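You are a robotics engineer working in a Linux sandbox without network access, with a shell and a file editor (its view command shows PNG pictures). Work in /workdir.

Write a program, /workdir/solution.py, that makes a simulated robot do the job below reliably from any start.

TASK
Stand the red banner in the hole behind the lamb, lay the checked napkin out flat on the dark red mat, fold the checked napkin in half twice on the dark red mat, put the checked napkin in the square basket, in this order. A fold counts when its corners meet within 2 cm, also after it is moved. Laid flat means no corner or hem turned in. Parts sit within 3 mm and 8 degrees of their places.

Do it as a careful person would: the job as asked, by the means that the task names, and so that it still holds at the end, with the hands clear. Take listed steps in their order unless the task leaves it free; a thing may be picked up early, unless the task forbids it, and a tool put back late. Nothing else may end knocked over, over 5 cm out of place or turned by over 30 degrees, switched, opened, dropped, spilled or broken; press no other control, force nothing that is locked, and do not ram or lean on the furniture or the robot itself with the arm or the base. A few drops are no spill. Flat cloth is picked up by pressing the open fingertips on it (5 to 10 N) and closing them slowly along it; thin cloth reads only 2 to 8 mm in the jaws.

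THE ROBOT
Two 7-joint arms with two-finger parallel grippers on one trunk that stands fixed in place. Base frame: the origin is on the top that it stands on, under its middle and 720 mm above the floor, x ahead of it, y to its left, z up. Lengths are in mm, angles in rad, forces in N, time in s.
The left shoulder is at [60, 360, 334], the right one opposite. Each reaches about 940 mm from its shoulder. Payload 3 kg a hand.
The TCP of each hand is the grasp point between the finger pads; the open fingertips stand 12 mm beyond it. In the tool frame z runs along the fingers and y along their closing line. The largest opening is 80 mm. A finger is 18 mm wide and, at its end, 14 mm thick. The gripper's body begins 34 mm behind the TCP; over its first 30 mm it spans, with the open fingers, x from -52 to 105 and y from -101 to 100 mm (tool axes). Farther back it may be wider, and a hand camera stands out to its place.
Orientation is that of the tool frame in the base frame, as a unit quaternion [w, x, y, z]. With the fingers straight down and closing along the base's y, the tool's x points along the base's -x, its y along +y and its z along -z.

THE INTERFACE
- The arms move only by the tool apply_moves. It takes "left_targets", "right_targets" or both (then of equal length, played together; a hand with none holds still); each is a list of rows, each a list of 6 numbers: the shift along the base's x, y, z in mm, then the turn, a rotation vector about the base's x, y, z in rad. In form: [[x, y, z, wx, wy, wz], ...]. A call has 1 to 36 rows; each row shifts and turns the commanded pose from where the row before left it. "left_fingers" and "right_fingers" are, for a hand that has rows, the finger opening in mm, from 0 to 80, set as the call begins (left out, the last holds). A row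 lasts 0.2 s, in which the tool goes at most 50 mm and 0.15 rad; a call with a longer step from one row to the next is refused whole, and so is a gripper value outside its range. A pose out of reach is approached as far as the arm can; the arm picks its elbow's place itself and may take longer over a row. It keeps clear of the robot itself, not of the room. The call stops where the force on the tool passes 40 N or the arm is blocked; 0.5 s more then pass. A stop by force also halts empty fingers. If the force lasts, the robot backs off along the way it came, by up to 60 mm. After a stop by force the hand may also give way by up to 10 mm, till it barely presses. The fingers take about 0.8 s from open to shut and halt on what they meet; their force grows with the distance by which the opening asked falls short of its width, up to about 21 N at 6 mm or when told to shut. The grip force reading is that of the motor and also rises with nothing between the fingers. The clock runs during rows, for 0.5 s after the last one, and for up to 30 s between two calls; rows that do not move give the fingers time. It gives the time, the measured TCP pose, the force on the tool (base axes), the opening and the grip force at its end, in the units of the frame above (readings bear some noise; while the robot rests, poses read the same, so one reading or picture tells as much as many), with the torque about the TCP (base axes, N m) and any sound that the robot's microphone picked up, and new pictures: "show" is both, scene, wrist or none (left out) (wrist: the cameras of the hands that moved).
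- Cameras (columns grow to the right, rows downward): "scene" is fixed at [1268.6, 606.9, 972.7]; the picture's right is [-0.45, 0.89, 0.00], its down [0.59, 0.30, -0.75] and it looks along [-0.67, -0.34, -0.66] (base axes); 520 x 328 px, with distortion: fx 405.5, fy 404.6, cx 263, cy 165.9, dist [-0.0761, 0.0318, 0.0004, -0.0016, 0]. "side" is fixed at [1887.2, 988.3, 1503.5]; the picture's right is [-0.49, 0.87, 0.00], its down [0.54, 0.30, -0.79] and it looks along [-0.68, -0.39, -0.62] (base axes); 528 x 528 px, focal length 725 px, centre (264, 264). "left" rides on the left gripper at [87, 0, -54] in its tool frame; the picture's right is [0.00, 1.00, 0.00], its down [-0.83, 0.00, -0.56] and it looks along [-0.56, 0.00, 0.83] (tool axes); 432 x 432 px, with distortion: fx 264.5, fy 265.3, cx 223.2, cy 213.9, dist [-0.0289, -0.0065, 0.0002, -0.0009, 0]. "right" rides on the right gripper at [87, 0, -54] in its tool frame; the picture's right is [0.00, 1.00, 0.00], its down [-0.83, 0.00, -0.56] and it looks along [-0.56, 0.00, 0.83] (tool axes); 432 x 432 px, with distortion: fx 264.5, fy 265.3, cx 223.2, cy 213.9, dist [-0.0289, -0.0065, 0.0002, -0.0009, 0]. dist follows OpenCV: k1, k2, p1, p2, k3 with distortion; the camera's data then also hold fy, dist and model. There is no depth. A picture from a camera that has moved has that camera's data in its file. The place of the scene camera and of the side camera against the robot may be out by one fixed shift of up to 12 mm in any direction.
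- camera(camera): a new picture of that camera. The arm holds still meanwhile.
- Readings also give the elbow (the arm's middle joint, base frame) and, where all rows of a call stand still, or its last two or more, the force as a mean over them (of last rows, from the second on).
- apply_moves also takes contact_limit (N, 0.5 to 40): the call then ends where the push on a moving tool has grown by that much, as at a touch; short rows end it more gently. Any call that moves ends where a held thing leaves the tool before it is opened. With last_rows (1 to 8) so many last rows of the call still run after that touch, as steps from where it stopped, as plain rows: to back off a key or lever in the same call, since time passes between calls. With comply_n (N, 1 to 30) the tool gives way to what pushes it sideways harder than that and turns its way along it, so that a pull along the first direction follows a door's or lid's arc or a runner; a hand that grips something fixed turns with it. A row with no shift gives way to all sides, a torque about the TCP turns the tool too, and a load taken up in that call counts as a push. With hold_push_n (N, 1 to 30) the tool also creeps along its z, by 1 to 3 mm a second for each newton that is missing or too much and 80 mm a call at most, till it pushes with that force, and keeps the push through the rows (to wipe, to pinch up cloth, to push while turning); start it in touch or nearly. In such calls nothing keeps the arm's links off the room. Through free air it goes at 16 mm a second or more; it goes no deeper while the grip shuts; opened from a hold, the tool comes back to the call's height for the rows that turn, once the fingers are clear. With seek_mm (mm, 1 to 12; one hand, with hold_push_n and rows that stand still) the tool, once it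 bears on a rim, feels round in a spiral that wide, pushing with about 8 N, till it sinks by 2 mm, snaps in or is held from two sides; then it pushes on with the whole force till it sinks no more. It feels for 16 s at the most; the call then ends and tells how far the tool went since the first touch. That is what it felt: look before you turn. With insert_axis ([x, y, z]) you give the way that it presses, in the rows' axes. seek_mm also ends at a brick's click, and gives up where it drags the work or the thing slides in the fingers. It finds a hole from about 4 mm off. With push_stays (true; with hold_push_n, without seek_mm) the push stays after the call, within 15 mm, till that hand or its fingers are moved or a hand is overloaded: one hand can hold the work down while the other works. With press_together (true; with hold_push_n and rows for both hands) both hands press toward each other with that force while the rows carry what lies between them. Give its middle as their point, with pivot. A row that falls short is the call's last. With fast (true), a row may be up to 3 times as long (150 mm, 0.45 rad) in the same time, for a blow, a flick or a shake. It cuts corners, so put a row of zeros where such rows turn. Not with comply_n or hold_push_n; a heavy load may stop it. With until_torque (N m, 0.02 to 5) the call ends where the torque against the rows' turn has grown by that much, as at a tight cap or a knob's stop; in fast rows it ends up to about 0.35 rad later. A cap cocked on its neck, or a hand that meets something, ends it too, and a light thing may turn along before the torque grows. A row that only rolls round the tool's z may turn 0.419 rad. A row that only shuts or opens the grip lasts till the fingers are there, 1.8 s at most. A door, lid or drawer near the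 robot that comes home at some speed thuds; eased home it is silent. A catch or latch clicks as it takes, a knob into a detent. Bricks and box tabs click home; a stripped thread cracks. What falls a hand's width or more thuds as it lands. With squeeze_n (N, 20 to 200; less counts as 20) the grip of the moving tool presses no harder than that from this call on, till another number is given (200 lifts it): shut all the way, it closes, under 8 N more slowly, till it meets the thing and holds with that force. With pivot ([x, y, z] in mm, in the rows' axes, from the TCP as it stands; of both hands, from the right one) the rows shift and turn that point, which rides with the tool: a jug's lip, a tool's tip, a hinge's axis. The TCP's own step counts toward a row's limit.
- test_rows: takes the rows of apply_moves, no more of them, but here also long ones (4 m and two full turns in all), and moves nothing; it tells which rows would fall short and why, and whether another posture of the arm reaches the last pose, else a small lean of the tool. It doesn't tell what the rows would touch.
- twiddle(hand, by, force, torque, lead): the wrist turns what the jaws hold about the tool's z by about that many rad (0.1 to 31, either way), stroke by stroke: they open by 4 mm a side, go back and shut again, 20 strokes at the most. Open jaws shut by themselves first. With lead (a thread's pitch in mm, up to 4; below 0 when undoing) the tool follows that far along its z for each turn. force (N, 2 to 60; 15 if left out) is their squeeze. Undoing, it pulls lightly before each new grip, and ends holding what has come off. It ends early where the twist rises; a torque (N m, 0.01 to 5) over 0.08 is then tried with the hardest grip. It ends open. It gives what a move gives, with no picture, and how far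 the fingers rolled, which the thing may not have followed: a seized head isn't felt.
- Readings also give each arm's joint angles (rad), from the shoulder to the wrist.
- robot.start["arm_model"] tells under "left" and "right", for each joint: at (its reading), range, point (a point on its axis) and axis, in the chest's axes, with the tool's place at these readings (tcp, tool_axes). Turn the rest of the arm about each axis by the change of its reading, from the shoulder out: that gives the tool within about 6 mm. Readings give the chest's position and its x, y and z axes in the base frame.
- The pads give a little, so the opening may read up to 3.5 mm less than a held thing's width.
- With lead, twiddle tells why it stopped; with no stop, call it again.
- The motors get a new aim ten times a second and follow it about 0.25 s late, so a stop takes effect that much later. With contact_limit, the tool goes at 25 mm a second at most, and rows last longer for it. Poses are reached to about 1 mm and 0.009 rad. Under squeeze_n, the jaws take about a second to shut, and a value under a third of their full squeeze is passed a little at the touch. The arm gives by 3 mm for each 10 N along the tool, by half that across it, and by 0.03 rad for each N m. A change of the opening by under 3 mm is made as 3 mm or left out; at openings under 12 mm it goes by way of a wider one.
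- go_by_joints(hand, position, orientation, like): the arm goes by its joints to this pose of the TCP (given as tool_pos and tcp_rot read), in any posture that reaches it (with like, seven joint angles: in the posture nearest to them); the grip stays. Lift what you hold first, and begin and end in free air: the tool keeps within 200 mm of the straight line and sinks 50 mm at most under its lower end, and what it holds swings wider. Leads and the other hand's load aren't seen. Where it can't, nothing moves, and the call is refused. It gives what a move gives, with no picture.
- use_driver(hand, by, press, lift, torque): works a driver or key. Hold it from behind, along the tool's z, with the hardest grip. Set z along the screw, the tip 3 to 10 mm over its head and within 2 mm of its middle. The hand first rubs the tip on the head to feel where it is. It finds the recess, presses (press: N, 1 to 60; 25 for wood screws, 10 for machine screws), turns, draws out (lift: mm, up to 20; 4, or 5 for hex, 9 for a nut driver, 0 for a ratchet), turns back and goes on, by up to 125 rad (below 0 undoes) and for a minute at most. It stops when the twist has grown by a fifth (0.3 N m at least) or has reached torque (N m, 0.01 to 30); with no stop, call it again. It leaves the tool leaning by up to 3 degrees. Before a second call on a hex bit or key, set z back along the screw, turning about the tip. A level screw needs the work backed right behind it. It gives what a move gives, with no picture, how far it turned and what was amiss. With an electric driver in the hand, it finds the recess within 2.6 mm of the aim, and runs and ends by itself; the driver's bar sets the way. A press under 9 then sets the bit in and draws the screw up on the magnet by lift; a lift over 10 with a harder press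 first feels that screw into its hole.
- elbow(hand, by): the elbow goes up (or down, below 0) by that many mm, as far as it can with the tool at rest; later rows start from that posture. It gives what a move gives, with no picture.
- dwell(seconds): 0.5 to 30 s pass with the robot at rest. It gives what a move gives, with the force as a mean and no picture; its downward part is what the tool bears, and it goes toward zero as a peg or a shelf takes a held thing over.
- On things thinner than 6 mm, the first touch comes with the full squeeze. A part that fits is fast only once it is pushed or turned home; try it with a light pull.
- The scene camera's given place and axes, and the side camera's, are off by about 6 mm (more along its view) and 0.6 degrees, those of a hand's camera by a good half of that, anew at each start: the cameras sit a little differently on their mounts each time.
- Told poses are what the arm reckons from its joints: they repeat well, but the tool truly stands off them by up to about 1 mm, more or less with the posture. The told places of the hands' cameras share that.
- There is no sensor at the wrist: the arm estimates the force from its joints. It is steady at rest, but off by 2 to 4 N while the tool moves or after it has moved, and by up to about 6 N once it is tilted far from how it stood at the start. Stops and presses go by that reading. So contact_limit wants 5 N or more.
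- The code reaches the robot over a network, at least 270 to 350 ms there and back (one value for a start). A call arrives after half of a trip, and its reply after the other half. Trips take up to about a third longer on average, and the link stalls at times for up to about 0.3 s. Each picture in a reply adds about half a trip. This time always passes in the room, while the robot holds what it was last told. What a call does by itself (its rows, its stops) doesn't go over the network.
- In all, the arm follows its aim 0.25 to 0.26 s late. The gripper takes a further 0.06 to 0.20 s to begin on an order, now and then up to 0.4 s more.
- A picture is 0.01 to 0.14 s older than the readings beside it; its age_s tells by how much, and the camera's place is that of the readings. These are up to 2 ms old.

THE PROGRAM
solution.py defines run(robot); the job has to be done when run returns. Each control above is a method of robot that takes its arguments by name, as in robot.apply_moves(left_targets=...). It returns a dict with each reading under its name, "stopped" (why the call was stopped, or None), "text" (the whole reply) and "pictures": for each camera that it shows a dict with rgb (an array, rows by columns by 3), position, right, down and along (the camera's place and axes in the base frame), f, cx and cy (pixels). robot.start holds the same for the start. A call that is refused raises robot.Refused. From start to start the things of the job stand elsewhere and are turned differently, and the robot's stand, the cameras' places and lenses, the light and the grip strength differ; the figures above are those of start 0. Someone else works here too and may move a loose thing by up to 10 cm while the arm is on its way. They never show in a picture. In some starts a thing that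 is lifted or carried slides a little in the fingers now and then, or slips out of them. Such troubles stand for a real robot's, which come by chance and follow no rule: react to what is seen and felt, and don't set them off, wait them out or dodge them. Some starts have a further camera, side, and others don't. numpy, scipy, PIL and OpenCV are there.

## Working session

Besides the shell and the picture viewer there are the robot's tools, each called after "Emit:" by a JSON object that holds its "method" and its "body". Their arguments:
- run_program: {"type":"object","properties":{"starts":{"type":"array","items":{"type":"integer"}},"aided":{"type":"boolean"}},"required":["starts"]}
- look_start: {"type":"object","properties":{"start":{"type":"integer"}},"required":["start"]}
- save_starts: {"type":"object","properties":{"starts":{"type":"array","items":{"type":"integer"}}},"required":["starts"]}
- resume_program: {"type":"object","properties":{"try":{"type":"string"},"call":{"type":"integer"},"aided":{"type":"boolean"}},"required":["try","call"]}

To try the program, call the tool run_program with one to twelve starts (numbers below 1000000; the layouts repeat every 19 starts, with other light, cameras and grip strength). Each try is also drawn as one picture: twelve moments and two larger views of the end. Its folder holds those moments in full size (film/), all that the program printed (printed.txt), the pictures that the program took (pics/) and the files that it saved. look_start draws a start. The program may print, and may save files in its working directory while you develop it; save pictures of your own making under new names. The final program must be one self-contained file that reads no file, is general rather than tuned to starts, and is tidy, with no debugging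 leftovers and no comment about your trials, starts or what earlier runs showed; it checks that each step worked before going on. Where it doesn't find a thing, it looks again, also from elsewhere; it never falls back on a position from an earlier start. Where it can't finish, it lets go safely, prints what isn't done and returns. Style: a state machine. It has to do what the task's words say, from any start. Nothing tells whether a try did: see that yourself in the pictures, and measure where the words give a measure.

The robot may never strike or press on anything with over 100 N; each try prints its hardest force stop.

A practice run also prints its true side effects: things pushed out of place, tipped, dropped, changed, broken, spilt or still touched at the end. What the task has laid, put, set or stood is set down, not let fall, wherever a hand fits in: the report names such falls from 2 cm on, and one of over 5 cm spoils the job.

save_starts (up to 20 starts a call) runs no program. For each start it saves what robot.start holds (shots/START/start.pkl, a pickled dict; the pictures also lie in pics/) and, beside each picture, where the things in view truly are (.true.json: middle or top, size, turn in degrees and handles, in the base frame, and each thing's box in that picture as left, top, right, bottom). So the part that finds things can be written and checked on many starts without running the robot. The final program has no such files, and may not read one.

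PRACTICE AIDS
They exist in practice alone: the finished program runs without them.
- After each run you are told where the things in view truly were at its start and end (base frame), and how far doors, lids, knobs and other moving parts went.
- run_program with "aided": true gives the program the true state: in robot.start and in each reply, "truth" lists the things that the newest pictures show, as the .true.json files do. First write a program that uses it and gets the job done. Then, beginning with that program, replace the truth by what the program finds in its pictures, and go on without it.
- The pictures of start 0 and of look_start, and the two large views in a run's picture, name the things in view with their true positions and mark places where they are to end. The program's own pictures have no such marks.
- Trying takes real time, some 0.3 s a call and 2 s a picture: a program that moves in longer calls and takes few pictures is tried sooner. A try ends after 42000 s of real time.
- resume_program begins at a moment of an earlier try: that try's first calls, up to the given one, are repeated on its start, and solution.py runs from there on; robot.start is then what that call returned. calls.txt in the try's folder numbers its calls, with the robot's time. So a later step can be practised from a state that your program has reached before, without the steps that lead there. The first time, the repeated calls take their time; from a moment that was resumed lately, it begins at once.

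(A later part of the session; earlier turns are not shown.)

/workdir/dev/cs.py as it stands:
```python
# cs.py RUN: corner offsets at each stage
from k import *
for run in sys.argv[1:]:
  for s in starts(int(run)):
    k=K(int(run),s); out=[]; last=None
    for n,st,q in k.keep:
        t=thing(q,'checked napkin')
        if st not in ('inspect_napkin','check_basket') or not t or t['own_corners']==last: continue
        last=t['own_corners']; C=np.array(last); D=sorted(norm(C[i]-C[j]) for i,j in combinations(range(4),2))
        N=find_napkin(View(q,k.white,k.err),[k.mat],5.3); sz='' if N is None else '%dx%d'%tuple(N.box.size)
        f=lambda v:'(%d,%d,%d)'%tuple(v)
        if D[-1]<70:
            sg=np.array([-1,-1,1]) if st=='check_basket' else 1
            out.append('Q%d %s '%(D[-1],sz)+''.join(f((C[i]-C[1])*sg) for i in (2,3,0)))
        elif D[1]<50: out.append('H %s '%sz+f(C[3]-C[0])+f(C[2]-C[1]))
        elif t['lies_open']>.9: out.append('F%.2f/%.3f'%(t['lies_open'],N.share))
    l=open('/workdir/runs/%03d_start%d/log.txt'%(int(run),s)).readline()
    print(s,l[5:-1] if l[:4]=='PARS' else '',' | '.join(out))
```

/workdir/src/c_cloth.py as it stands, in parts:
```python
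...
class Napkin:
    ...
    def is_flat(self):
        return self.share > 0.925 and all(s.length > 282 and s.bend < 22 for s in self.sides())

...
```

Emit:
{"method": "run_program", "body": {"starts": [142,143,144,145,146,147,148,149,150,151,152,153], "aided": true}}

```text
start 142: the program ran to its end; ended at 345 s after 114 calls; force stops 0; side effects: none; picture: runs/083_start142/film.png
truly, at the start (base frame, mm): plaster lamb middle [278.0, 445.0, 40.0], turned 171.0 degrees; easter banner middle [438.0, 410.0, 73.0], turned -93.0 degrees; checked napkin middle [599.0, 522.0, 11.0], its own corners [[504.0, 640.0, 1.0], [507.0, 424.0, 1.0], [690.0, 392.0, 1.0], [683.0, 627.0, 1.0]], 48% lying open; dark red mat top [394.0, 48.0, 4.0], turned -92.0 degrees; square basket top [361.0, 613.0, 5.0], turned -90.0 degrees; dark red mat middle [394.0, 48.0, 2.0], turned -92.0 degrees; dye bowl middle [290.0, 950.0, 80.0], turned 0.0 degrees
truly, at the end (base frame, mm): plaster lamb middle [278.0, 444.0, 40.0], turned 171.0 degrees; easter banner middle [348.0, 446.0, 71.0], turned 18.0 degrees; checked napkin middle [419.0, 607.0, 16.0], its own corners [[524.0, 555.0, 1.0], [296.0, 553.0, 8.0], [297.0, 549.0, 6.0], [534.0, 568.0, 1.0]], 33% lying open; dark red mat top [394.0, 48.0, 4.0], turned -92.0 degrees; square basket top [361.0, 613.0, 5.0], turned -90.0 degrees; square basket middle [361.0, 613.0, 15.0], turned -90.0 degrees; small t-shirt middle [369.0, -384.0, 52.0], its own corners (two of the hem, then the upper outer ends) [[479.0, -359.0, 55.0], [476.0, -434.0, 49.0], [397.0, -451.0, 51.0], [400.0, -321.0, 52.0]], the middle of its top edge [480.0, -382.0, 51.0], 29% lying open; banner block middle [440.0, 437.0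, 12.0], turned -93.0 degrees; folded t-shirt middle [376.0, -382.0, 31.0], turned -89.0 degrees; folded t-shirt middle [387.0, -389.0, 10.0], turned -91.0 degrees; dye bowl middle [290.0, 950.0, 80.0], turned 0.0 degrees
check_basket: the basket is not to be seen
{or:62} find plan [0.48] fetc [0.72] spre [1.00] fold [0.53/4,7] askew=7.1 w=2.4 fold [0.27/24] tow_ [0.33/5,16] [0.33/5,16] t=344 real 827

start 143: the program ran to its end; ended at 326 s after 108 calls; force stops 0; side effects: none; picture: runs/083_start143/film.png
truly, at the start (base frame, mm): plaster lamb middle [241.0, 214.0, 40.0], turned 162.0 degrees; easter banner middle [447.0, 212.0, 73.0], turned -98.0 degrees; checked napkin middle [599.0, 322.0, 11.0], its own corners [[504.0, 440.0, 1.0], [507.0, 224.0, 1.0], [690.0, 192.0, 1.0], [683.0, 427.0, 1.0]], 48% lying open; dark red mat top [405.0, -152.0, 4.0], turned -91.0 degrees; square basket top [361.0, 413.0, 5.0], turned -90.0 degrees; square basket middle [361.0, 413.0, 15.0], turned -90.0 degrees; dark red mat middle [405.0, -152.0, 2.0], turned -91.0 degrees; banner block middle [451.0, 239.0, 12.0], turned -98.0 degrees; dye bowl middle [290.0, 750.0, 80.0], turned 0.0 degrees; white egg middle [546.0, 742.0, 71.0], turned 0.0 degrees; white egg middle [494.0, 794.0, 71.0], turned 0.0 degrees
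truly, at the end (base frame, mm): plaster lamb middle [241.0, 214.0, 40.0], turned 162.0 degrees; easter banner middle [307.0, 186.0, 71.0], turned -34.0 degrees; checked napkin middle [371.0, 414.0, 10.0], its own corners [[279.0, 379.0, 9.0], [288.0, 370.0, 19.0], [269.0, 383.0, 11.0], [288.0, 379.0, 8.0]], 27% lying open; dark red mat top [405.0, -152.0, 4.0], turned -91.0 degrees; square basket top [361.0, 413.0, 5.0], turned -90.0 degrees; square basket middle [361.0, 413.0, 15.0], turned -90.0 degrees; banner block middle [452.0, 238.0, 12.0], turned -99.0 degrees; small t-shirt middle [369.0, -584.0, 52.0], its own corners (two of the hem, then the upper outer ends) [[479.0, -559.0, 55.0], [476.0, -634.0, 49.0], [397.0, -651.0, 51.0], [400.0, -521.0, 52.0]], the middle of its top edge [480.0, -582.0, 51.0], 29% lying open; folded t-shirt middle [376.0, -582.0, 31.0], turned -89.0 degrees; folded t-shirt middle [387.0, -589.0, 10.0], turned -91.0 degrees; white egg middle [546.0, 742.0, 71.0], turned 0.0 degrees; dye bowl middle [290.0, 750.0, 80.0], turned 0.0 degrees; white egg middle [494.0, 794.0, 71.0], turned 0.0 degrees; boiled egg tray middle [520.0, 820.0, 50.0], turned 90.0 degrees; dark red mat middle [405.0, -152.0, 2.0], turned -91.0 degrees
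check_basket: the napkin does not lie folded in the basket
{or:62,cr:13} find plan [0.48] fetc [0.75] spre [0.99] fold [0.52/11,12] askew=9.0 w=12.2 fold [0.28/22] tow_ [0.27/24] [0.27/24] t=325 real 791

start 144: the program ran to its end; ended at 330 s after 114 calls; force stops 0; side effects: none; picture: runs/083_start144/film.png
truly, at the start (base frame, mm): plaster lamb middle [214.0, 226.0, 40.0], turned 154.0 degrees; easter banner middle [355.0, 222.0, 73.0], turned -94.0 degrees; checked napkin middle [599.0, 322.0, 11.0], its own corners [[504.0, 440.0, 1.0], [507.0, 224.0, 1.0], [690.0, 192.0, 1.0], [683.0, 427.0, 1.0]], 48% lying open; dark red mat top [414.0, -150.0, 4.0], turned -90.0 degrees; square basket top [361.0, 413.0, 5.0], turned -90.0 degrees; square basket middle [361.0, 413.0, 15.0], turned -90.0 degrees; white egg middle [546.0, 742.0, 71.0], turned 0.0 degrees; dark red mat middle [414.0, -150.0, 2.0], turned -90.0 degrees; white egg middle [494.0, 794.0, 71.0], turned 0.0 degrees; dye bowl middle [290.0, 750.0, 80.0], turned 0.0 degrees; banner block middle [357.0, 249.0, 12.0], turned -94.0 degrees; boiled egg tray middle [520.0, 820.0, 50.0], turned 90.0 degrees
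truly, at the end (base frame, mm): plaster lamb middle [214.0, 226.0, 40.0], turned 154.0 degrees; easter banner middle [275.0, 189.0, 71.0], turned -41.0 degrees; checked napkin middle [353.0, 409.0, 16.0], its own corners [[267.0, 358.0, 6.0], [294.0, 331.0, 20.0], [297.0, 345.0, 6.0], [292.0, 343.0, 6.0]], 25% lying open; dark red mat top [414.0, -150.0, 4.0], turned -90.0 degrees; square basket top [312.0, 377.0, 5.0], turned -87.0 degrees; square basket middle [312.0, 377.0, 15.0], turned -87.0 degrees; banner block middle [353.0, 239.0, 12.0], turned -87.0 degrees; small t-shirt middle [369.0, -584.0, 52.0], its own corners (two of the hem, then the upper outer ends) [[479.0, -559.0, 55.0], [476.0, -634.0, 49.0], [397.0, -651.0, 51.0], [400.0, -521.0, 52.0]], the middle of its top edge [480.0, -582.0, 51.0], 29% lying open; folded t-shirt middle [376.0, -582.0, 31.0], turned -89.0 degrees; folded t-shirt middle [387.0, -589.0, 10.0], turned -91.0 degrees; white egg middle [546.0, 742.0, 71.0], turned 0.0 degrees; dye bowl middle [290.0, 750.0, 80.0], turned 0.0 degrees; white egg middle [494.0, 794.0, 71.0], turned 0.0 degrees; dark red mat middle [414.0, -150.0, 2.0], turned -90.0 degrees
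check_basket: the napkin does not lie folded in the basket
{or:54} find plan [0.48] fetc [0.73] spre [1.00] fold [0.51/5,8] askew=7.5 w=2.1 fold [0.28/27] tow_ [0.25/41] [0.25/41] t=330 real 832

start 145: the program ran to its end; ended at 428 s after 148 calls; force stops 0; side effects: none; picture: runs/083_start145/film.png
truly, at the start (base frame, mm): plaster lamb middle [257.0, 237.0, 40.0], turned 166.0 degrees; easter banner middle [459.0, 201.0, 73.0], turned -88.0 degrees; checked napkin middle [599.0, 322.0, 11.0], its own corners [[504.0, 440.0, 1.0], [507.0, 224.0, 1.0], [690.0, 192.0, 1.0], [683.0, 427.0, 1.0]], 48% lying open; dark red mat top [417.0, -155.0, 4.0], turned -90.0 degrees; square basket top [361.0, 413.0, 5.0], turned -90.0 degrees; square basket middle [361.0, 413.0, 15.0], turned -90.0 degrees; banner block middle [457.0, 228.0, 12.0], turned -87.0 degrees; dye bowl middle [290.0, 750.0, 80.0], turned 0.0 degrees; white egg middle [546.0, 742.0, 71.0], turned 0.0 degrees; dark red mat middle [417.0, -155.0, 2.0], turned -90.0 degrees; white egg middle [494.0, 794.0, 71.0], turned 0.0 degrees; boiled egg tray middle [520.0, 820.0, 50.0], turned 90.0 degrees
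truly, at the end (base frame, mm): plaster lamb middle [257.0, 237.0, 40.0], turned 166.0 degrees; easter banner middle [323.0, 212.0, 71.0], turned -33.0 degrees; checked napkin middle [431.0, 383.0, 18.0], its own corners [[537.0, 349.0, 1.0], [273.0, 369.0, 6.0], [273.0, 366.0, 6.0], [532.0, 349.0, 1.0]], 26% lying open; dark red mat top [417.0, -155.0, 4.0], turned -90.0 degrees; square basket top [361.0, 413.0, 5.0], turned -90.0 degrees; square basket middle [361.0, 413.0, 15.0], turned -90.0 degrees; banner block middle [457.0, 228.0, 12.0], turned -88.0 degrees; small t-shirt middle [369.0, -584.0, 52.0], its own corners (two of the hem, then the upper outer ends) [[479.0, -559.0, 55.0], [476.0, -634.0, 49.0], [397.0, -651.0, 51.0], [400.0, -521.0, 52.0]], the middle of its top edge [480.0, -582.0, 51.0], 29% lying open; folded t-shirt middle [376.0, -582.0, 31.0], turned -89.0 degrees; folded t-shirt middle [387.0, -589.0, 10.0], turned -91.0 degrees; white egg middle [546.0, 742.0, 71.0], turned 0.0 degrees; dark red mat middle [417.0, -155.0, 2.0], turned -90.0 degrees
check_basket: the left hand fell short of its aim
{or:46,ir:16,on:4} find plan [0.48] fetc [0.77] spre [0.95] spre [0.95] spre [0.96] fold [0.50/3,40] askew=13.3 w=1.6 fold [0.27/31] tow_ [0.26/3,5] [0.26/3,5] t=428 real 1054

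start 146: the program ran to its end; ended at 248 s after 80 calls; force stops 0; side effects: none; picture: runs/083_start146/film.png
truly, at the start (base frame, mm): plaster lamb middle [285.0, 226.0, 40.0], turned -171.0 degrees; easter banner middle [445.0, 206.0, 73.0], turned -69.0 degrees; checked napkin middle [599.0, 322.0, 11.0], its own corners [[504.0, 440.0, 1.0], [507.0, 224.0, 1.0], [690.0, 192.0, 1.0], [683.0, 427.0, 1.0]], 48% lying open; dark red mat top [447.0, -157.0, 4.0], turned -90.0 degrees; square basket top [361.0, 413.0, 5.0], turned -90.0 degrees; square basket middle [361.0, 413.0, 15.0], turned -90.0 degrees; banner block middle [435.0, 232.0, 12.0], turned -69.0 degrees; white egg middle [546.0, 742.0, 71.0], turned 0.0 degrees; dark red mat middle [447.0, -157.0, 2.0], turned -90.0 degrees; dye bowl middle [290.0, 750.0, 80.0], turned 0.0 degrees; white egg middle [494.0, 794.0, 71.0], turned 0.0 degrees
truly, at the end (base frame, mm): plaster lamb middle [285.0, 226.0, 40.0], turned -171.0 degrees; easter banner middle [355.0, 223.0, 71.0], turned -22.0 degrees; checked napkin middle [519.0, -69.0, 10.0], its own corners [[454.0, 38.0, 5.0], [460.0, 5.0, 11.0], [430.0, -106.0, 18.0], [424.0, -82.0, 15.0]], 33% lying open; dark red mat top [447.0, -157.0, 4.0], turned -90.0 degrees; square basket top [361.0, 413.0, 5.0], turned -90.0 degrees; dark red mat middle [447.0, -157.0, 2.0], turned -90.0 degrees; small t-shirt middle [369.0, -584.0, 52.0], its own corners (two of the hem, then the upper outer ends) [[479.0, -559.0, 55.0], [476.0, -634.0, 49.0], [397.0, -651.0, 51.0], [400.0, -521.0, 52.0]], the middle of its top edge [480.0, -582.0, 51.0], 29% lying open; folded t-shirt middle [376.0, -582.0, 31.0], turned -89.0 degrees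; folded t-shirt middle [387.0, -589.0, 10.0], turned -91.0 degrees; banner block middle [436.0, 231.0, 12.0], turned -70.0 degrees
{or:62} find plan [0.48] fetc [0.76] spre [0.99] fold [0.51/14,56] askew=20.3 w=3.6 fold [0.33/25,34] t=248 real 537

start 147: the program ran to its end; ended at 321 s after 108 calls; force stops 0; side effects: none; picture: runs/083_start147/film.png
truly, at the start (base frame, mm): plaster lamb middle [251.0, 217.0, 40.0], turned -159.0 degrees; easter banner middle [406.0, 202.0, 73.0], turned -100.0 degrees; checked napkin middle [599.0, 322.0, 11.0], its own corners [[504.0, 440.0, 1.0], [507.0, 224.0, 1.0], [690.0, 192.0, 1.0], [683.0, 427.0, 1.0]], 48% lying open; dark red mat top [420.0, -154.0, 4.0], turned -91.0 degrees; square basket top [361.0, 413.0, 5.0], turned -90.0 degrees; square basket middle [361.0, 413.0, 15.0], turned -90.0 degrees; white egg middle [546.0, 742.0, 71.0], turned 0.0 degrees; dye bowl middle [290.0, 750.0, 80.0], turned 0.0 degrees; white egg middle [494.0, 794.0, 71.0], turned 0.0 degrees; dark red mat middle [420.0, -154.0, 2.0], turned -91.0 degrees; boiled egg tray middle [520.0, 820.0, 50.0], turned 90.0 degrees; white egg middle [546.0, 846.0, 71.0], turned 0.0 degrees; banner block middle [411.0, 229.0, 12.0], turned -100.0 degrees
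truly, at the end (base frame, mm): plaster lamb middle [250.0, 217.0, 40.0], turned -159.0 degrees; easter banner middle [316.0, 222.0, 71.0], turned -26.0 degrees; checked napkin middle [373.0, 409.0, 10.0], its own corners [[283.0, 372.0, 9.0], [275.0, 371.0, 20.0], [277.0, 375.0, 10.0], [292.0, 371.0, 8.0]], 27% lying open; dark red mat top [420.0, -154.0, 4.0], turned -91.0 degrees; square basket top [361.0, 413.0, 5.0], turned -90.0 degrees; square basket middle [361.0, 413.0, 15.0], turned -90.0 degrees; banner block middle [411.0, 229.0, 12.0], turned -100.0 degrees; small t-shirt middle [369.0, -584.0, 52.0], its own corners (two of the hem, then the upper outer ends) [[479.0, -559.0, 55.0], [476.0, -634.0, 49.0], [397.0, -651.0, 51.0], [400.0, -521.0, 52.0]], the middle of its top edge [480.0, -582.0, 51.0], 29% lying open; folded t-shirt middle [376.0, -582.0, 31.0], turned -89.0 degrees; folded t-shirt middle [387.0, -589.0, 10.0], turned -91.0 degrees; white egg middle [546.0, 742.0, 71.0], turned 0.0 degrees; dye bowl middle [290.0, 750.0, 80.0], turned 0.0 degrees; white egg middle [494.0, 794.0, 71.0], turned 0.0 degrees; dark red mat middle [420.0, -154.0, 2.0], turned -91.0 degrees
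check_basket: the napkin does not lie folded in the basket
{or:62,cr:13} find plan [0.48] fetc [0.73] spre [1.00] fold [0.53/6,11] askew=9.4 w=12.9 fold [0.27/17] tow_ [0.27/21] [0.27/21] t=320 real 762

start 148: the program ran to its end; ended at 320 s after 105 calls; force stops 0; side effects: none; picture: runs/083_start148/film.png
truly, at the start (base frame, mm): plaster lamb middle [286.0, 211.0, 40.0], turned -159.0 degrees; easter banner middle [460.0, 209.0, 73.0], turned -105.0 degrees; checked napkin middle [599.0, 322.0, 11.0], its own corners [[504.0, 440.0, 1.0], [507.0, 224.0, 1.0], [690.0, 192.0, 1.0], [683.0, 427.0, 1.0]], 48% lying open; dark red mat top [432.0, -155.0, 4.0], turned -90.0 degrees; square basket top [361.0, 413.0, 5.0], turned -90.0 degrees; square basket middle [361.0, 413.0, 15.0], turned -90.0 degrees; white egg middle [546.0, 742.0, 71.0], turned 0.0 degrees; dark red mat middle [432.0, -155.0, 2.0], turned -90.0 degrees; white egg middle [494.0, 794.0, 71.0], turned 0.0 degrees; dye bowl middle [290.0, 750.0, 80.0], turned 0.0 degrees; banner block middle [467.0, 235.0, 12.0], turned -105.0 degrees; boiled egg tray middle [520.0, 820.0, 50.0], turned 90.0 degrees
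truly, at the end (base frame, mm): plaster lamb middle [286.0, 211.0, 40.0], turned -159.0 degrees; easter banner middle [352.0, 216.0, 71.0], turned -24.0 degrees; checked napkin middle [370.0, 417.0, 10.0], its own corners [[287.0, 367.0, 8.0], [283.0, 364.0, 16.0], [286.0, 359.0, 6.0], [298.0, 355.0, 6.0]], 27% lying open; dark red mat top [432.0, -155.0, 4.0], turned -90.0 degrees; square basket top [361.0, 413.0, 5.0], turned -90.0 degrees; square basket middle [361.0, 413.0, 15.0], turned -90.0 degrees; banner block middle [467.0, 235.0, 12.0], turned -105.0 degrees; small t-shirt middle [369.0, -584.0, 52.0], its own corners (two of the hem, then the upper outer ends) [[479.0, -559.0, 55.0], [476.0, -634.0, 49.0], [397.0, -651.0, 51.0], [400.0, -521.0, 52.0]], the middle of its top edge [480.0, -582.0, 51.0], 29% lying open; folded t-shirt middle [376.0, -582.0, 31.0], turned -89.0 degrees; folded t-shirt middle [387.0, -589.0, 10.0], turned -91.0 degrees; white egg middle [546.0, 742.0, 71.0], turned 0.0 degrees; dye bowl middle [290.0, 750.0, 80.0], turned 0.0 degrees; white egg middle [494.0, 794.0, 71.0], turned 0.0 degrees; dark red mat middle [432.0, -155.0, 2.0], turned -90.0 degrees; boiled egg tray middle [520.0, 820.0, 50.0], turned 90.0 degrees
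{or:54} find plan [0.48] fetc [0.76] spre [0.99] fold [0.53/10,10] askew=6.9 w=2.1 fold [0.26/20] tow_ [0.27/20] t=320 real 810

start 149: the program ran to its end; ended at 350 s after 120 calls; force stops 0; side effects: none; picture: runs/083_start149/film.png
truly, at the start (base frame, mm): plaster lamb middle [229.0, 228.0, 40.0], turned -163.0 degrees; easter banner middle [341.0, 224.0, 73.0], turned -95.0 degrees; checked napkin middle [599.0, 322.0, 11.0], its own corners [[504.0, 440.0, 1.0], [507.0, 224.0, 1.0], [690.0, 192.0, 1.0], [683.0, 427.0, 1.0]], 48% lying open; dark red mat top [404.0, -149.0, 4.0], turned -91.0 degrees; square basket top [361.0, 413.0, 5.0], turned -90.0 degrees; square basket middle [361.0, 413.0, 15.0], turned -90.0 degrees; white egg middle [546.0, 742.0, 71.0], turned 0.0 degrees; dark red mat middle [404.0, -149.0, 2.0], turned -91.0 degrees; banner block middle [343.0, 251.0, 12.0], turned -95.0 degrees; white egg middle [494.0, 794.0, 71.0], turned 0.0 degrees; dye bowl middle [290.0, 750.0, 80.0], turned 0.0 degrees; boiled egg tray middle [520.0, 820.0, 50.0], turned 90.0 degrees
truly, at the end (base frame, mm): plaster lamb middle [229.0, 228.0, 40.0], turned -163.0 degrees; easter banner middle [294.0, 227.0, 71.0], turned -32.0 degrees; checked napkin middle [359.0, 427.0, 9.0], its own corners [[275.0, 364.0, 8.0], [294.0, 357.0, 12.0], [294.0, 359.0, 8.0], [281.0, 355.0, 6.0]], 27% lying open; dark red mat top [404.0, -149.0, 4.0], turned -91.0 degrees; square basket top [361.0, 413.0, 5.0], turned -90.0 degrees; square basket middle [361.0, 413.0, 15.0], turned -90.0 degrees; banner block middle [342.0, 251.0, 12.0], turned -94.0 degrees; small t-shirt middle [369.0, -584.0, 52.0], its own corners (two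 of the hem, then the upper outer ends) [[479.0, -559.0, 55.0], [476.0, -634.0, 49.0], [397.0, -651.0, 51.0], [400.0, -521.0, 52.0]], the middle of its top edge [480.0, -582.0, 51.0], 29% lying open; folded t-shirt middle [376.0, -582.0, 31.0], turned -89.0 degrees; folded t-shirt middle [387.0, -589.0, 10.0], turned -91.0 degrees; white egg middle [546.0, 742.0, 71.0], turned 0.0 degrees; dye bowl middle [290.0, 750.0, 80.0], turned 0.0 degrees; white egg middle [494.0, 794.0, 71.0], turned 0.0 degrees
fold_again: the left hand fell short of its aim
{or:46,ir:16,on:4} find plan [0.48] fetc [0.75] spre [0.99] fold [0.52/4,9] fold [0.52/4,9] askew=7.7 w=2.0 fold [0.29/23] tow_ [0.27/21] t=350 real 821

start 150: the program ran to its end; ended at 250 s after 79 calls; force stops 0; side effects: none; picture: runs/083_start150/film.png
truly, at the start (base frame, mm): plaster lamb middle [267.0, 217.0, 40.0], turned -179.0 degrees; easter banner middle [392.0, 206.0, 73.0], turned -73.0 degrees; checked napkin middle [599.0, 322.0, 11.0], its own corners [[504.0, 440.0, 1.0], [507.0, 224.0, 1.0], [690.0, 192.0, 1.0], [683.0, 427.0, 1.0]], 48% lying open; dark red mat top [424.0, -152.0, 4.0], turned -92.0 degrees; square basket top [361.0, 413.0, 5.0], turned -90.0 degrees; dark red mat middle [424.0, -152.0, 2.0], turned -92.0 degrees; square basket middle [361.0, 413.0, 15.0], turned -90.0 degrees; banner block middle [383.0, 232.0, 12.0], turned -73.0 degrees; white egg middle [546.0, 742.0, 71.0], turned 0.0 degrees
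truly, at the end (base frame, mm): plaster lamb middle [267.0, 217.0, 40.0], turned -179.0 degrees; easter banner middle [336.0, 205.0, 71.0], turned -27.0 degrees; checked napkin middle [475.0, -73.0, 10.0], its own corners [[609.0, 17.0, 5.0], [352.0, -26.0, 29.0], [341.0, -13.0, 5.0], [620.0, -41.0, 5.0]], 45% lying open; dark red mat top [424.0, -152.0, 4.0], turned -92.0 degrees; square basket top [361.0, 413.0, 5.0], turned -90.0 degrees; small t-shirt middle [369.0, -584.0, 52.0], its own corners (two of the hem, then the upper outer ends) [[479.0, -559.0, 55.0], [476.0, -634.0, 49.0], [397.0, -651.0, 51.0], [400.0, -521.0, 52.0]], the middle of its top edge [480.0, -582.0, 51.0], 29% lying open; dark red mat middle [424.0, -152.0, 2.0], turned -92.0 degrees; folded t-shirt middle [376.0, -582.0, 31.0], turned -89.0 degrees; folded t-shirt middle [387.0, -589.0, 10.0], turned -91.0 degrees; banner block middle [383.0, 231.0, 12.0], turned -73.0 degrees
fold_again: the left hand holds no cloth
{or:62} find plan [0.48] fetc [0.76] spre [0.97] fold [0.49/28,59] fold [0.45/29,59] t=250 real 496

start 151: the program ran to its end; ended at 316 s after 104 calls; force stops 0; side effects: none; picture: runs/083_start151/film.png
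truly, at the start (base frame, mm): plaster lamb middle [271.0, 226.0, 40.0], turned 153.0 degrees; easter banner middle [408.0, 218.0, 73.0], turned -81.0 degrees; checked napkin middle [599.0, 322.0, 11.0], its own corners [[504.0, 440.0, 1.0], [507.0, 224.0, 1.0], [690.0, 192.0, 1.0], [683.0, 427.0, 1.0]], 48% lying open; dark red mat top [406.0, -148.0, 4.0], turned -91.0 degrees; square basket top [361.0, 413.0, 5.0], turned -90.0 degrees; square basket middle [361.0, 413.0, 15.0], turned -90.0 degrees; banner block middle [404.0, 245.0, 12.0], turned -81.0 degrees; white egg middle [546.0, 742.0, 71.0], turned 0.0 degrees; dark red mat middle [406.0, -148.0, 2.0], turned -91.0 degrees; dye bowl middle [290.0, 750.0, 80.0], turned 0.0 degrees
truly, at the end (base frame, mm): plaster lamb middle [271.0, 226.0, 40.0], turned 153.0 degrees; easter banner middle [333.0, 191.0, 71.0], turned -33.0 degrees; checked napkin middle [373.0, 417.0, 14.0], its own corners [[267.0, 389.0, 6.0], [283.0, 383.0, 12.0], [287.0, 370.0, 6.0], [282.0, 397.0, 8.0]], 23% lying open; dark red mat top [406.0, -148.0, 4.0], turned -91.0 degrees; square basket top [361.0, 413.0, 5.0], turned -90.0 degrees; square basket middle [361.0, 413.0, 15.0], turned -90.0 degrees; banner block middle [404.0, 245.0, 12.0], turned -81.0 degrees; small t-shirt middle [369.0, -584.0, 52.0], its own corners (two of the hem, then the upper outer ends) [[479.0, -559.0, 55.0], [476.0, -634.0, 49.0], [397.0, -651.0, 51.0], [400.0, -521.0, 52.0]], the middle of its top edge [480.0, -582.0, 51.0], 29% lying open; folded t-shirt middle [376.0, -582.0, 31.0], turned -89.0 degrees; folded t-shirt middle [387.0, -589.0, 10.0], turned -91.0 degrees; white egg middle [546.0, 742.0, 71.0], turned 0.0 degrees; dye bowl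 middle [290.0, 750.0, 80.0], turned 0.0 degrees; white egg middle [494.0, 794.0, 71.0], turned 0.0 degrees
{or:62,cr:13} find plan [0.48] fetc [0.77] spre [1.00] fold [0.52/9,14] askew=6.8 w=13.6 fold [0.28/36] tow_ [0.23/28] t=315 real 810

start 152: the program ran to its end; ended at 318 s after 104 calls; force stops 0; side effects: none; picture: runs/083_start152/film.png
truly, at the start (base frame, mm): plaster lamb middle [226.0, 230.0, 40.0], turned 152.0 degrees; easter banner middle [435.0, 214.0, 73.0], turned -84.0 degrees; checked napkin middle [599.0, 322.0, 11.0], its own corners [[504.0, 440.0, 1.0], [507.0, 224.0, 1.0], [690.0, 192.0, 1.0], [683.0, 427.0, 1.0]], 48% lying open; dark red mat top [447.0, -151.0, 4.0], turned -90.0 degrees; square basket top [361.0, 413.0, 5.0], turned -90.0 degrees; dark red mat middle [447.0, -151.0, 2.0], turned -90.0 degrees; square basket middle [361.0, 413.0, 15.0], turned -90.0 degrees; white egg middle [546.0, 742.0, 71.0], turned 0.0 degrees; banner block middle [432.0, 241.0, 12.0], turned -84.0 degrees; white egg middle [494.0, 794.0, 71.0], turned 0.0 degrees; dye bowl middle [290.0, 750.0, 80.0], turned 0.0 degrees; boiled egg tray middle [520.0, 820.0, 50.0], turned 90.0 degrees
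truly, at the end (base frame, mm): plaster lamb middle [226.0, 231.0, 40.0], turned 152.0 degrees; easter banner middle [288.0, 194.0, 71.0], turned -35.0 degrees; checked napkin middle [372.0, 419.0, 9.0], its own corners [[273.0, 378.0, 8.0], [307.0, 357.0, 24.0], [302.0, 355.0, 7.0], [290.0, 359.0, 6.0]], 27% lying open; dark red mat top [447.0, -151.0, 4.0], turned -90.0 degrees; square basket top [361.0, 413.0, 5.0], turned -90.0 degrees; square basket middle [361.0, 413.0, 15.0], turned -90.0 degrees; banner block middle [432.0, 241.0, 12.0], turned -84.0 degrees; small t-shirt middle [369.0, -584.0, 52.0], its own corners (two of the hem, then the upper outer ends) [[479.0, -559.0, 55.0], [476.0, -634.0, 49.0], [397.0, -651.0, 51.0], [400.0, -521.0, 52.0]], the middle of its top edge [480.0, -582.0, 51.0], 29% lying open; folded t-shirt middle [376.0, -582.0, 31.0], turned -89.0 degrees; folded t-shirt middle [387.0, -589.0, 10.0], turned -91.0 degrees; white egg middle [546.0, 742.0, 71.0], turned 0.0 degrees; dye bowl middle [290.0, 750.0, 80.0], turned 0.0 degrees; white egg middle [494.0, 794.0, 71.0], turned 0.0 degrees; dark red mat middle [447.0, -151.0, 2.0], turned -90.0 degrees
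{or:54} find plan [0.48] fetc [0.76] spre [1.00] fold [0.51/21,24] askew=20.0 w=2.3 fold [0.27/40] tow_ [0.27/43] t=317 real 788

start 153: the program ran to its end; ended at 316 s after 105 calls; force stops 0; side effects: none; picture: runs/083_start153/film.png
truly, at the start (base frame, mm): plaster lamb middle [292.0, 217.0, 40.0], turned 162.0 degrees; easter banner middle [437.0, 200.0, 73.0], turned -83.0 degrees; checked napkin middle [599.0, 322.0, 11.0], its own corners [[504.0, 440.0, 1.0], [507.0, 224.0, 1.0], [690.0, 192.0, 1.0], [683.0, 427.0, 1.0]], 48% lying open; dark red mat top [414.0, -150.0, 4.0], turned -90.0 degrees; square basket top [361.0, 413.0, 5.0], turned -90.0 degrees; white egg middle [546.0, 742.0, 71.0], turned 0.0 degrees; square basket middle [361.0, 413.0, 15.0], turned -90.0 degrees; white egg middle [494.0, 794.0, 71.0], turned 0.0 degrees; dye bowl middle [290.0, 750.0, 80.0], turned 0.0 degrees; dark red mat middle [414.0, -150.0, 2.0], turned -90.0 degrees; banner block middle [433.0, 227.0, 12.0], turned -83.0 degrees; boiled egg tray middle [520.0, 820.0, 50.0], turned 90.0 degrees; white egg middle [546.0, 846.0, 71.0], turned 0.0 degrees
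truly, at the end (base frame, mm): plaster lamb middle [291.0, 217.0, 40.0], turned 163.0 degrees; easter banner middle [358.0, 191.0, 71.0], turned -27.0 degrees; checked napkin middle [366.0, 413.0, 10.0], its own corners [[274.0, 371.0, 13.0], [280.0, 371.0, 17.0], [281.0, 360.0, 11.0], [283.0, 360.0, 7.0]], 26% lying open; dark red mat top [414.0, -150.0, 4.0], turned -90.0 degrees; square basket top [361.0, 413.0, 5.0], turned -90.0 degrees; square basket middle [361.0, 413.0, 15.0], turned -90.0 degrees; banner block middle [433.0, 227.0, 12.0], turned -83.0 degrees; small t-shirt middle [369.0, -584.0, 52.0], its own corners (two of the hem, then the upper outer ends) [[479.0, -559.0, 55.0], [476.0, -634.0, 49.0], [397.0, -651.0, 51.0], [400.0, -521.0, 52.0]], the middle of its top edge [480.0, -582.0, 51.0], 29% lying open; folded t-shirt middle [376.0, -582.0, 31.0], turned -89.0 degrees; folded t-shirt middle [387.0, -589.0, 10.0], turned -91.0 degrees; white egg middle [546.0, 742.0, 71.0], turned 0.0 degrees; dye bowl middle [290.0, 750.0, 80.0], turned 0.0 degrees; white egg middle [494.0, 794.0, 71.0], turned 0.0 degrees; dark red mat middle [414.0, -150.0, 2.0], turned -90.0 degrees
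{or:46,ir:16,on:4} find plan [0.48] fetc [0.72] spre [0.99] fold [0.52/5,8] askew=8.3 w=1.9 fold [0.26/10] tow_ [0.26/15] t=316 real 803
```

```bash
cd /workdir/dev; python3 cs.py 83;  python3 iv.py 83:145,146,150,152,144 160; cd ../runs; for s in 142 143 145 146 150 152; do echo -n "$s: "; sed -n '/== fold_once/,/== inspect/p' 083_start$s/log.txt | grep ' | ' | sed -n '4,4p' | cut -c1-120; grep -B3 '== fold_once' 083_start$s/log.txt | grep seen | cut -c1-200; done; grep -h "short" 083_*/log.txt | cut -c1-260
```

```text
142 {or:62} F1.00/0.959 | H 311x155 (-4,-6,0)(-3,-3,0) | Q24 157x169 (0,-4,-1)(6,1,-4)(13,16,-4) | H 271x142 (10,13,0)(1,-4,-2)
143 {or:62,cr:13} F0.99/0.944 | H 310x156 (-9,-6,0)(-9,-2,-7) | Q21 163x161 (-9,-1,-8)(-4,-20,-8)(-1,-3,-8) | Q24 153x158 (19,-13,-8)(0,-9,-11)(9,-9,-10)
144 {or:54} F1.00/0.947 | H 307x155 (-4,-7,0)(-5,-1,0) | Q26 154x172 (-1,-2,0)(3,7,-2)(11,22,-2) | Q40 144x151 (-3,-14,-14)(2,-12,-14)(27,-27,-14)
145 {or:46,ir:16,on:4} F0.95/0.928 | F0.95/0.933 | F0.96/0.930 | H 309x155 (-28,-28,7)(1,-3,-1) | Q31 151x165 (2,1,0)(6,-17,0)(15,13,0) | H 290x93 (-5,0,0)(0,-3,0)
146 {or:62} F0.99/0.948 | H 187x206 (-30,-120,10)(-30,-111,7)
147 {or:62,cr:13} F1.00/0.959 | H 312x155 (-6,-9,0)(-4,-4,0) | Q16 166x155 (-1,-5,1)(4,-16,1)(6,-2,0) | Q20 144x156 (-2,-4,-10)(-17,0,-12)(-8,-1,-11)
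148 {or:54} F0.99/0.950 | H 310x156 (-7,-7,0)(-9,-3,1) | Q20 157x159 (-1,-2,-1)(0,-13,-2)(11,4,-2) | Q20 156x148 (-3,5,-10)(-15,9,-10)(-4,-3,-8)
149 {or:46,ir:16,on:4} F0.99/0.949 | H 313x155 (-7,-6,0)(-4,-1,-1) | Q22 158x165 (-4,0,-1)(5,11,-3)(11,17,-3) | Q20 153x147 (0,-2,-4)(13,2,-6)(19,-7,-4)
150 {or:62} F0.97/0.939
151 {or:62,cr:13} F1.00/0.957 | H 306x157 (-5,-7,0)(-8,1,-11) | Q36 156x173 (-7,4,-10)(22,13,-10)(21,27,-11) | Q27 143x146 (-4,13,-6)(1,-14,-4)(16,-6,-6)
152 {or:54} F1.00/0.941 | H 307x154 (-5,-23,0)(-12,5,-16) | Q39 152x169 (-9,6,-17)(-6,21,-20)(-6,33,-21) | Q43 149x146 (5,2,-17)(17,-2,-18)(34,-21,-16)
153 {or:46,ir:16,on:4} F0.99/0.953 | H 311x156 (-6,-6,0)(-5,-2,0) | Q9 159x156 (-6,0,0)(-3,1,-3)(1,6,-3) | Q15 133x150 (-1,11,-6)(-3,11,-10)(6,0,-4)
142:   #56 t165 l [337.3, -35.8, 18.0] F[1, 0, 7] w1.9 | r [607.9, -25.8, 18.0] F[0, 0, 5] w1.9 
   seen share 0.959 box [301. 309.] sides [(300, 7, 94), (296, 11, 77), (304, 8, 82), (292, 6, 90)] corners [[625.0, -176.0], [625.0, 124.0], [328.0, 117.0], [334.0, -186.0]]
143:   #55 t168 l [341.0, -50.1, 17.9] F[2, 0, 6] w1.8 | r [602.5, -36.3, 18.3] F[-2, -1, 4] w2.3 
   seen share 0.944 box [304. 309.] sides [(294, 20, 88), (298, 11, 79), (307, 7, 78), (296, 7, 84)] corners [[631.0, -183.0], [629.0, 111.0], [330.0, 105.0], [336.0, -202.0]]
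145:   #91 t263 l [353.8, -81.3, 18.5] F[-1, 0, 4] w1.9 | r [606.4, -45.1, 18.9] F[0, 0, 5] w1.9 
   seen share 0.930 box [302. 312.] sides [(299, 19, 79), (300, 9, 81), (304, 7, 82), (285, 6, 89)] corners [[646.0, -193.0], [626.0, 106.0], [329.0, 70.0], [363.0, -233.0]]
146:   #55 t170 l [339.2, -55.4, 18.3] F[-2, 0, 3] w2.1 | r [602.0, -42.8, 18.5] F[-1, -1, 3] w2.0 
   seen share 0.948 box [304. 309.] sides [(295, 19, 90), (300, 10, 82), (301, 6, 77), (298, 8, 90)] corners [[632.0, -190.0], [627.0, 105.0], [328.0, 96.0], [334.0, -205.0]]
150:   #55 t179 l [337.8, -52.2, 18.3] F[0, 2, 6] w2.0 | r [598.2, -39.2, 18.6] F[0, 0, 5] w2.2 
   seen share 0.939 box [304. 308.] sides [(295, 21, 87), (290, 8, 78), (299, 12, 108), (295, 7, 87)] corners [[627.0, -186.0], [628.0, 108.0], [338.0, 98.0], [332.0, -201.0]]
152:   #55 t169 l [341.6, -45.3, 17.9] F[1, -1, 7] w2.0 | r [604.5, -37.4, 18.4] F[-1, -1, 4] w2.3 
   seen share 0.941 box [301. 310.] sides [(296, 19, 88), (291, 9, 79), (299, 11, 91), (293, 8, 93)] corners [[628.0, -186.0], [632.0, 111.0], [341.0, 105.0], [335.0, -194.0]]
  #143 t416 l [479.2, -143.2, 427.8] F[0, -2, 1] w80.0  left hand out of reach, approached as far as the arm can: row 7 (row 7: the arm is stretched; short by 17.0 mm and 0.0 rad)
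  #71 t210 l [474.2, 18.5, 152.3] F[0, -2, 2] w46.1 | r [467.5, -110.7, 125.5] F[-1, -1, 3] w45.9  left hand out of reach, approached as far as the arm can: row 2 (row 2: the arm would meet the other arm; short by 26.0 mm and 0.0 rad)
```

View /workdir/tmp/m.png

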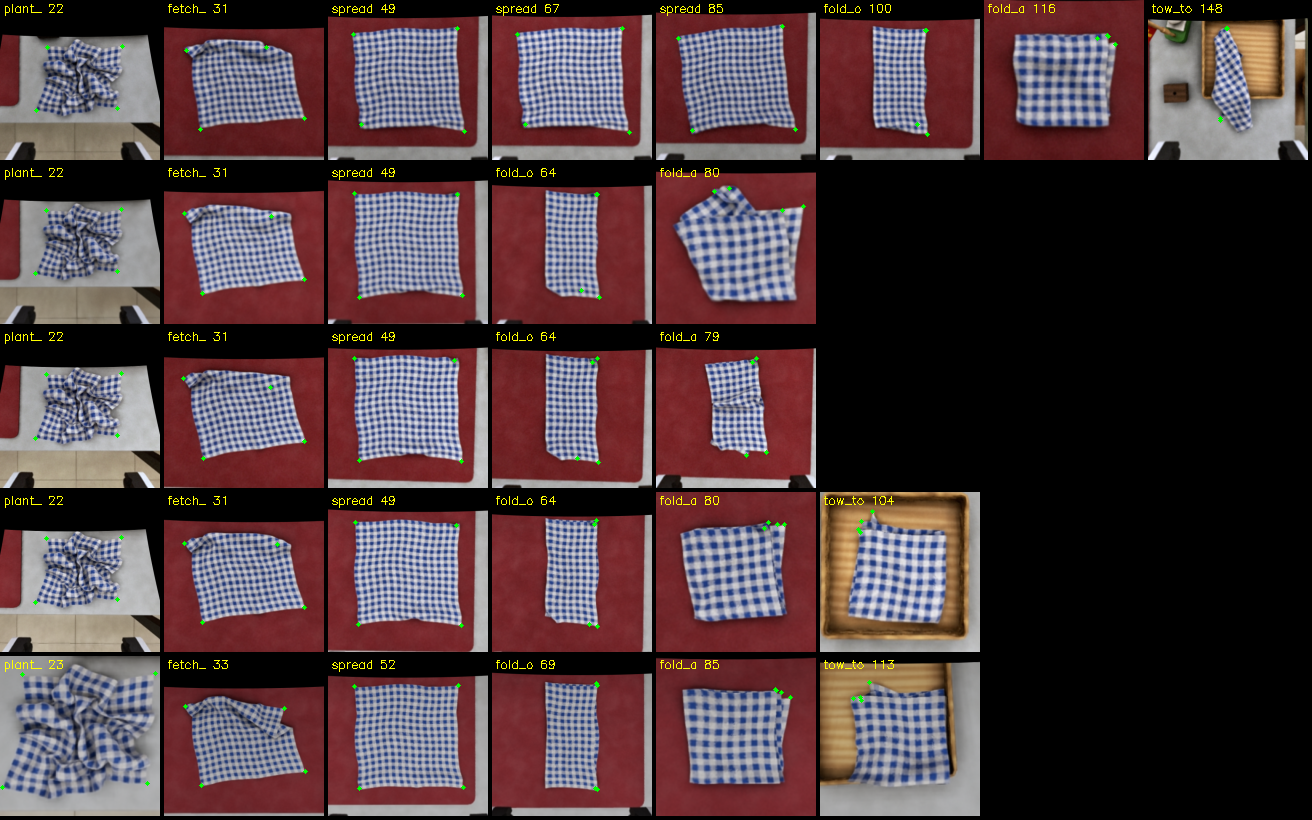

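```bash
cd /workdir/dev; sed -i 's/s.bend < 22/s.bend < 15/' ../src/c_cloth.py; sed -n '/== tow_to/,/== check_b/p' ../runs/083_start144/log.txt | cut -c1-110; grep -h "square basket" ../runs/08[23]*/log.txt | sort | uniq -c; ls ../runs/083_start144/film; python3 - <<'EOF'
import cv2,glob,numpy as np
F=sorted(glob.glob('/workdir/runs/083_start144/film/*'))
ims=[cv2.imread(f) for f in F]; print([i.shape for i in ims][-4:])
cv2.imwrite('/workdir/tmp/m.png',np.hstack([cv2.resize(i,(480,int(480*i.shape[0]/i.shape[1]))) for i in ims[9:12]]))
EOF
```

```text
== tow_to_basket after call 85
  #86 t250 l [481.5, 328.4, 426.5] F[0, -1, 4] w79.8 
  #87 t254 l [481.1, 15.8, 199.7] F[-2, -2, 2] w79.8 
  #88 t256 l [482.0, 15.8, 53.6] F[-2, -2, 3] w79.8 
  #89 t257 l [481.6, 15.7, 53.5] F[-2, -2, 4] w79.8 
  #90 t260 l [482.6, 16.1, 18.0] F[-5, 0, 10] w79.8 
  #91 t266 l [483.1, 16.2, 18.3] F[-1, 0, 10] w5.9 
  #92 t268 l [481.8, 16.3, 26.0] F[-1, -2, 1] w4.2 
  #93 t276 l [634.7, 391.3, 26.2] F[-2, -2, 2] w4.2 
  #94 t280 l [552.4, 508.1, 26.3] F[-1, -1, 0] w4.2 
  #95 t289 l [311.7, 384.5, 30.8] F[-2, -1, 1] w3.8 
  #96 t290 l [300.3, 377.9, 21.1] F[0, -1, 1] w3.8 
  #97 t291 l [300.2, 377.8, 21.1] F[0, -1, -1] w44.1 
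  #98 t296 l [309.2, 382.8, 66.4] F[-2, -1, 1] w44.1 
  #99 t297 l [313.0, 385.1, 66.4] F[-2, 0, 2] w11.9 
  #100 t300 l [313.8, 385.1, 25.9] F[-3, -2, 4] w11.9 
  #101 t302 l [313.7, 385.1, 25.9] F[-3, -1, 3] w44.1 
  #102 t303 l [313.4, 384.8, 67.0] F[-3, 0, 1] w44.1 
  #103 t305 l [300.6, 378.6, 67.0] F[-2, 0, 4] w11.9 
  #104 t308 l [300.3, 378.0, 25.4] F[-2, -2, 4] w11.9 
  #105 t309 l [300.3, 378.0, 25.4] F[-1, -2, 3] w30.1 
  #106 t310 l [299.5, 377.5, 66.9] F[-2, -1, 1] w30.1 
  #107 t312 l [361.6, 411.3, 141.0] F[0, -2, 1] w30.1 
== check_basket after call 107
      1       square basket [312.0, 377.0, 15.0] -87.0 0 [0.0, 30.0]
     22       square basket [361.0, 413.0, 15.0] -90.0 0 [0.0, 30.0]
      2       square basket [361.0, 613.0, 15.0] -90.0 0 [0.0, 30.0]
00_0s.png
01_20s.png
02_40s.png
03_60s.png
04_79s.png
05_98s.png
06_137s.png
07_169s.png
08_204s.png
09_246s.png
10_291s.png
11_330s.png
[(400, 640, 3), (400, 640, 3), (400, 640, 3), (400, 640, 3)]
```

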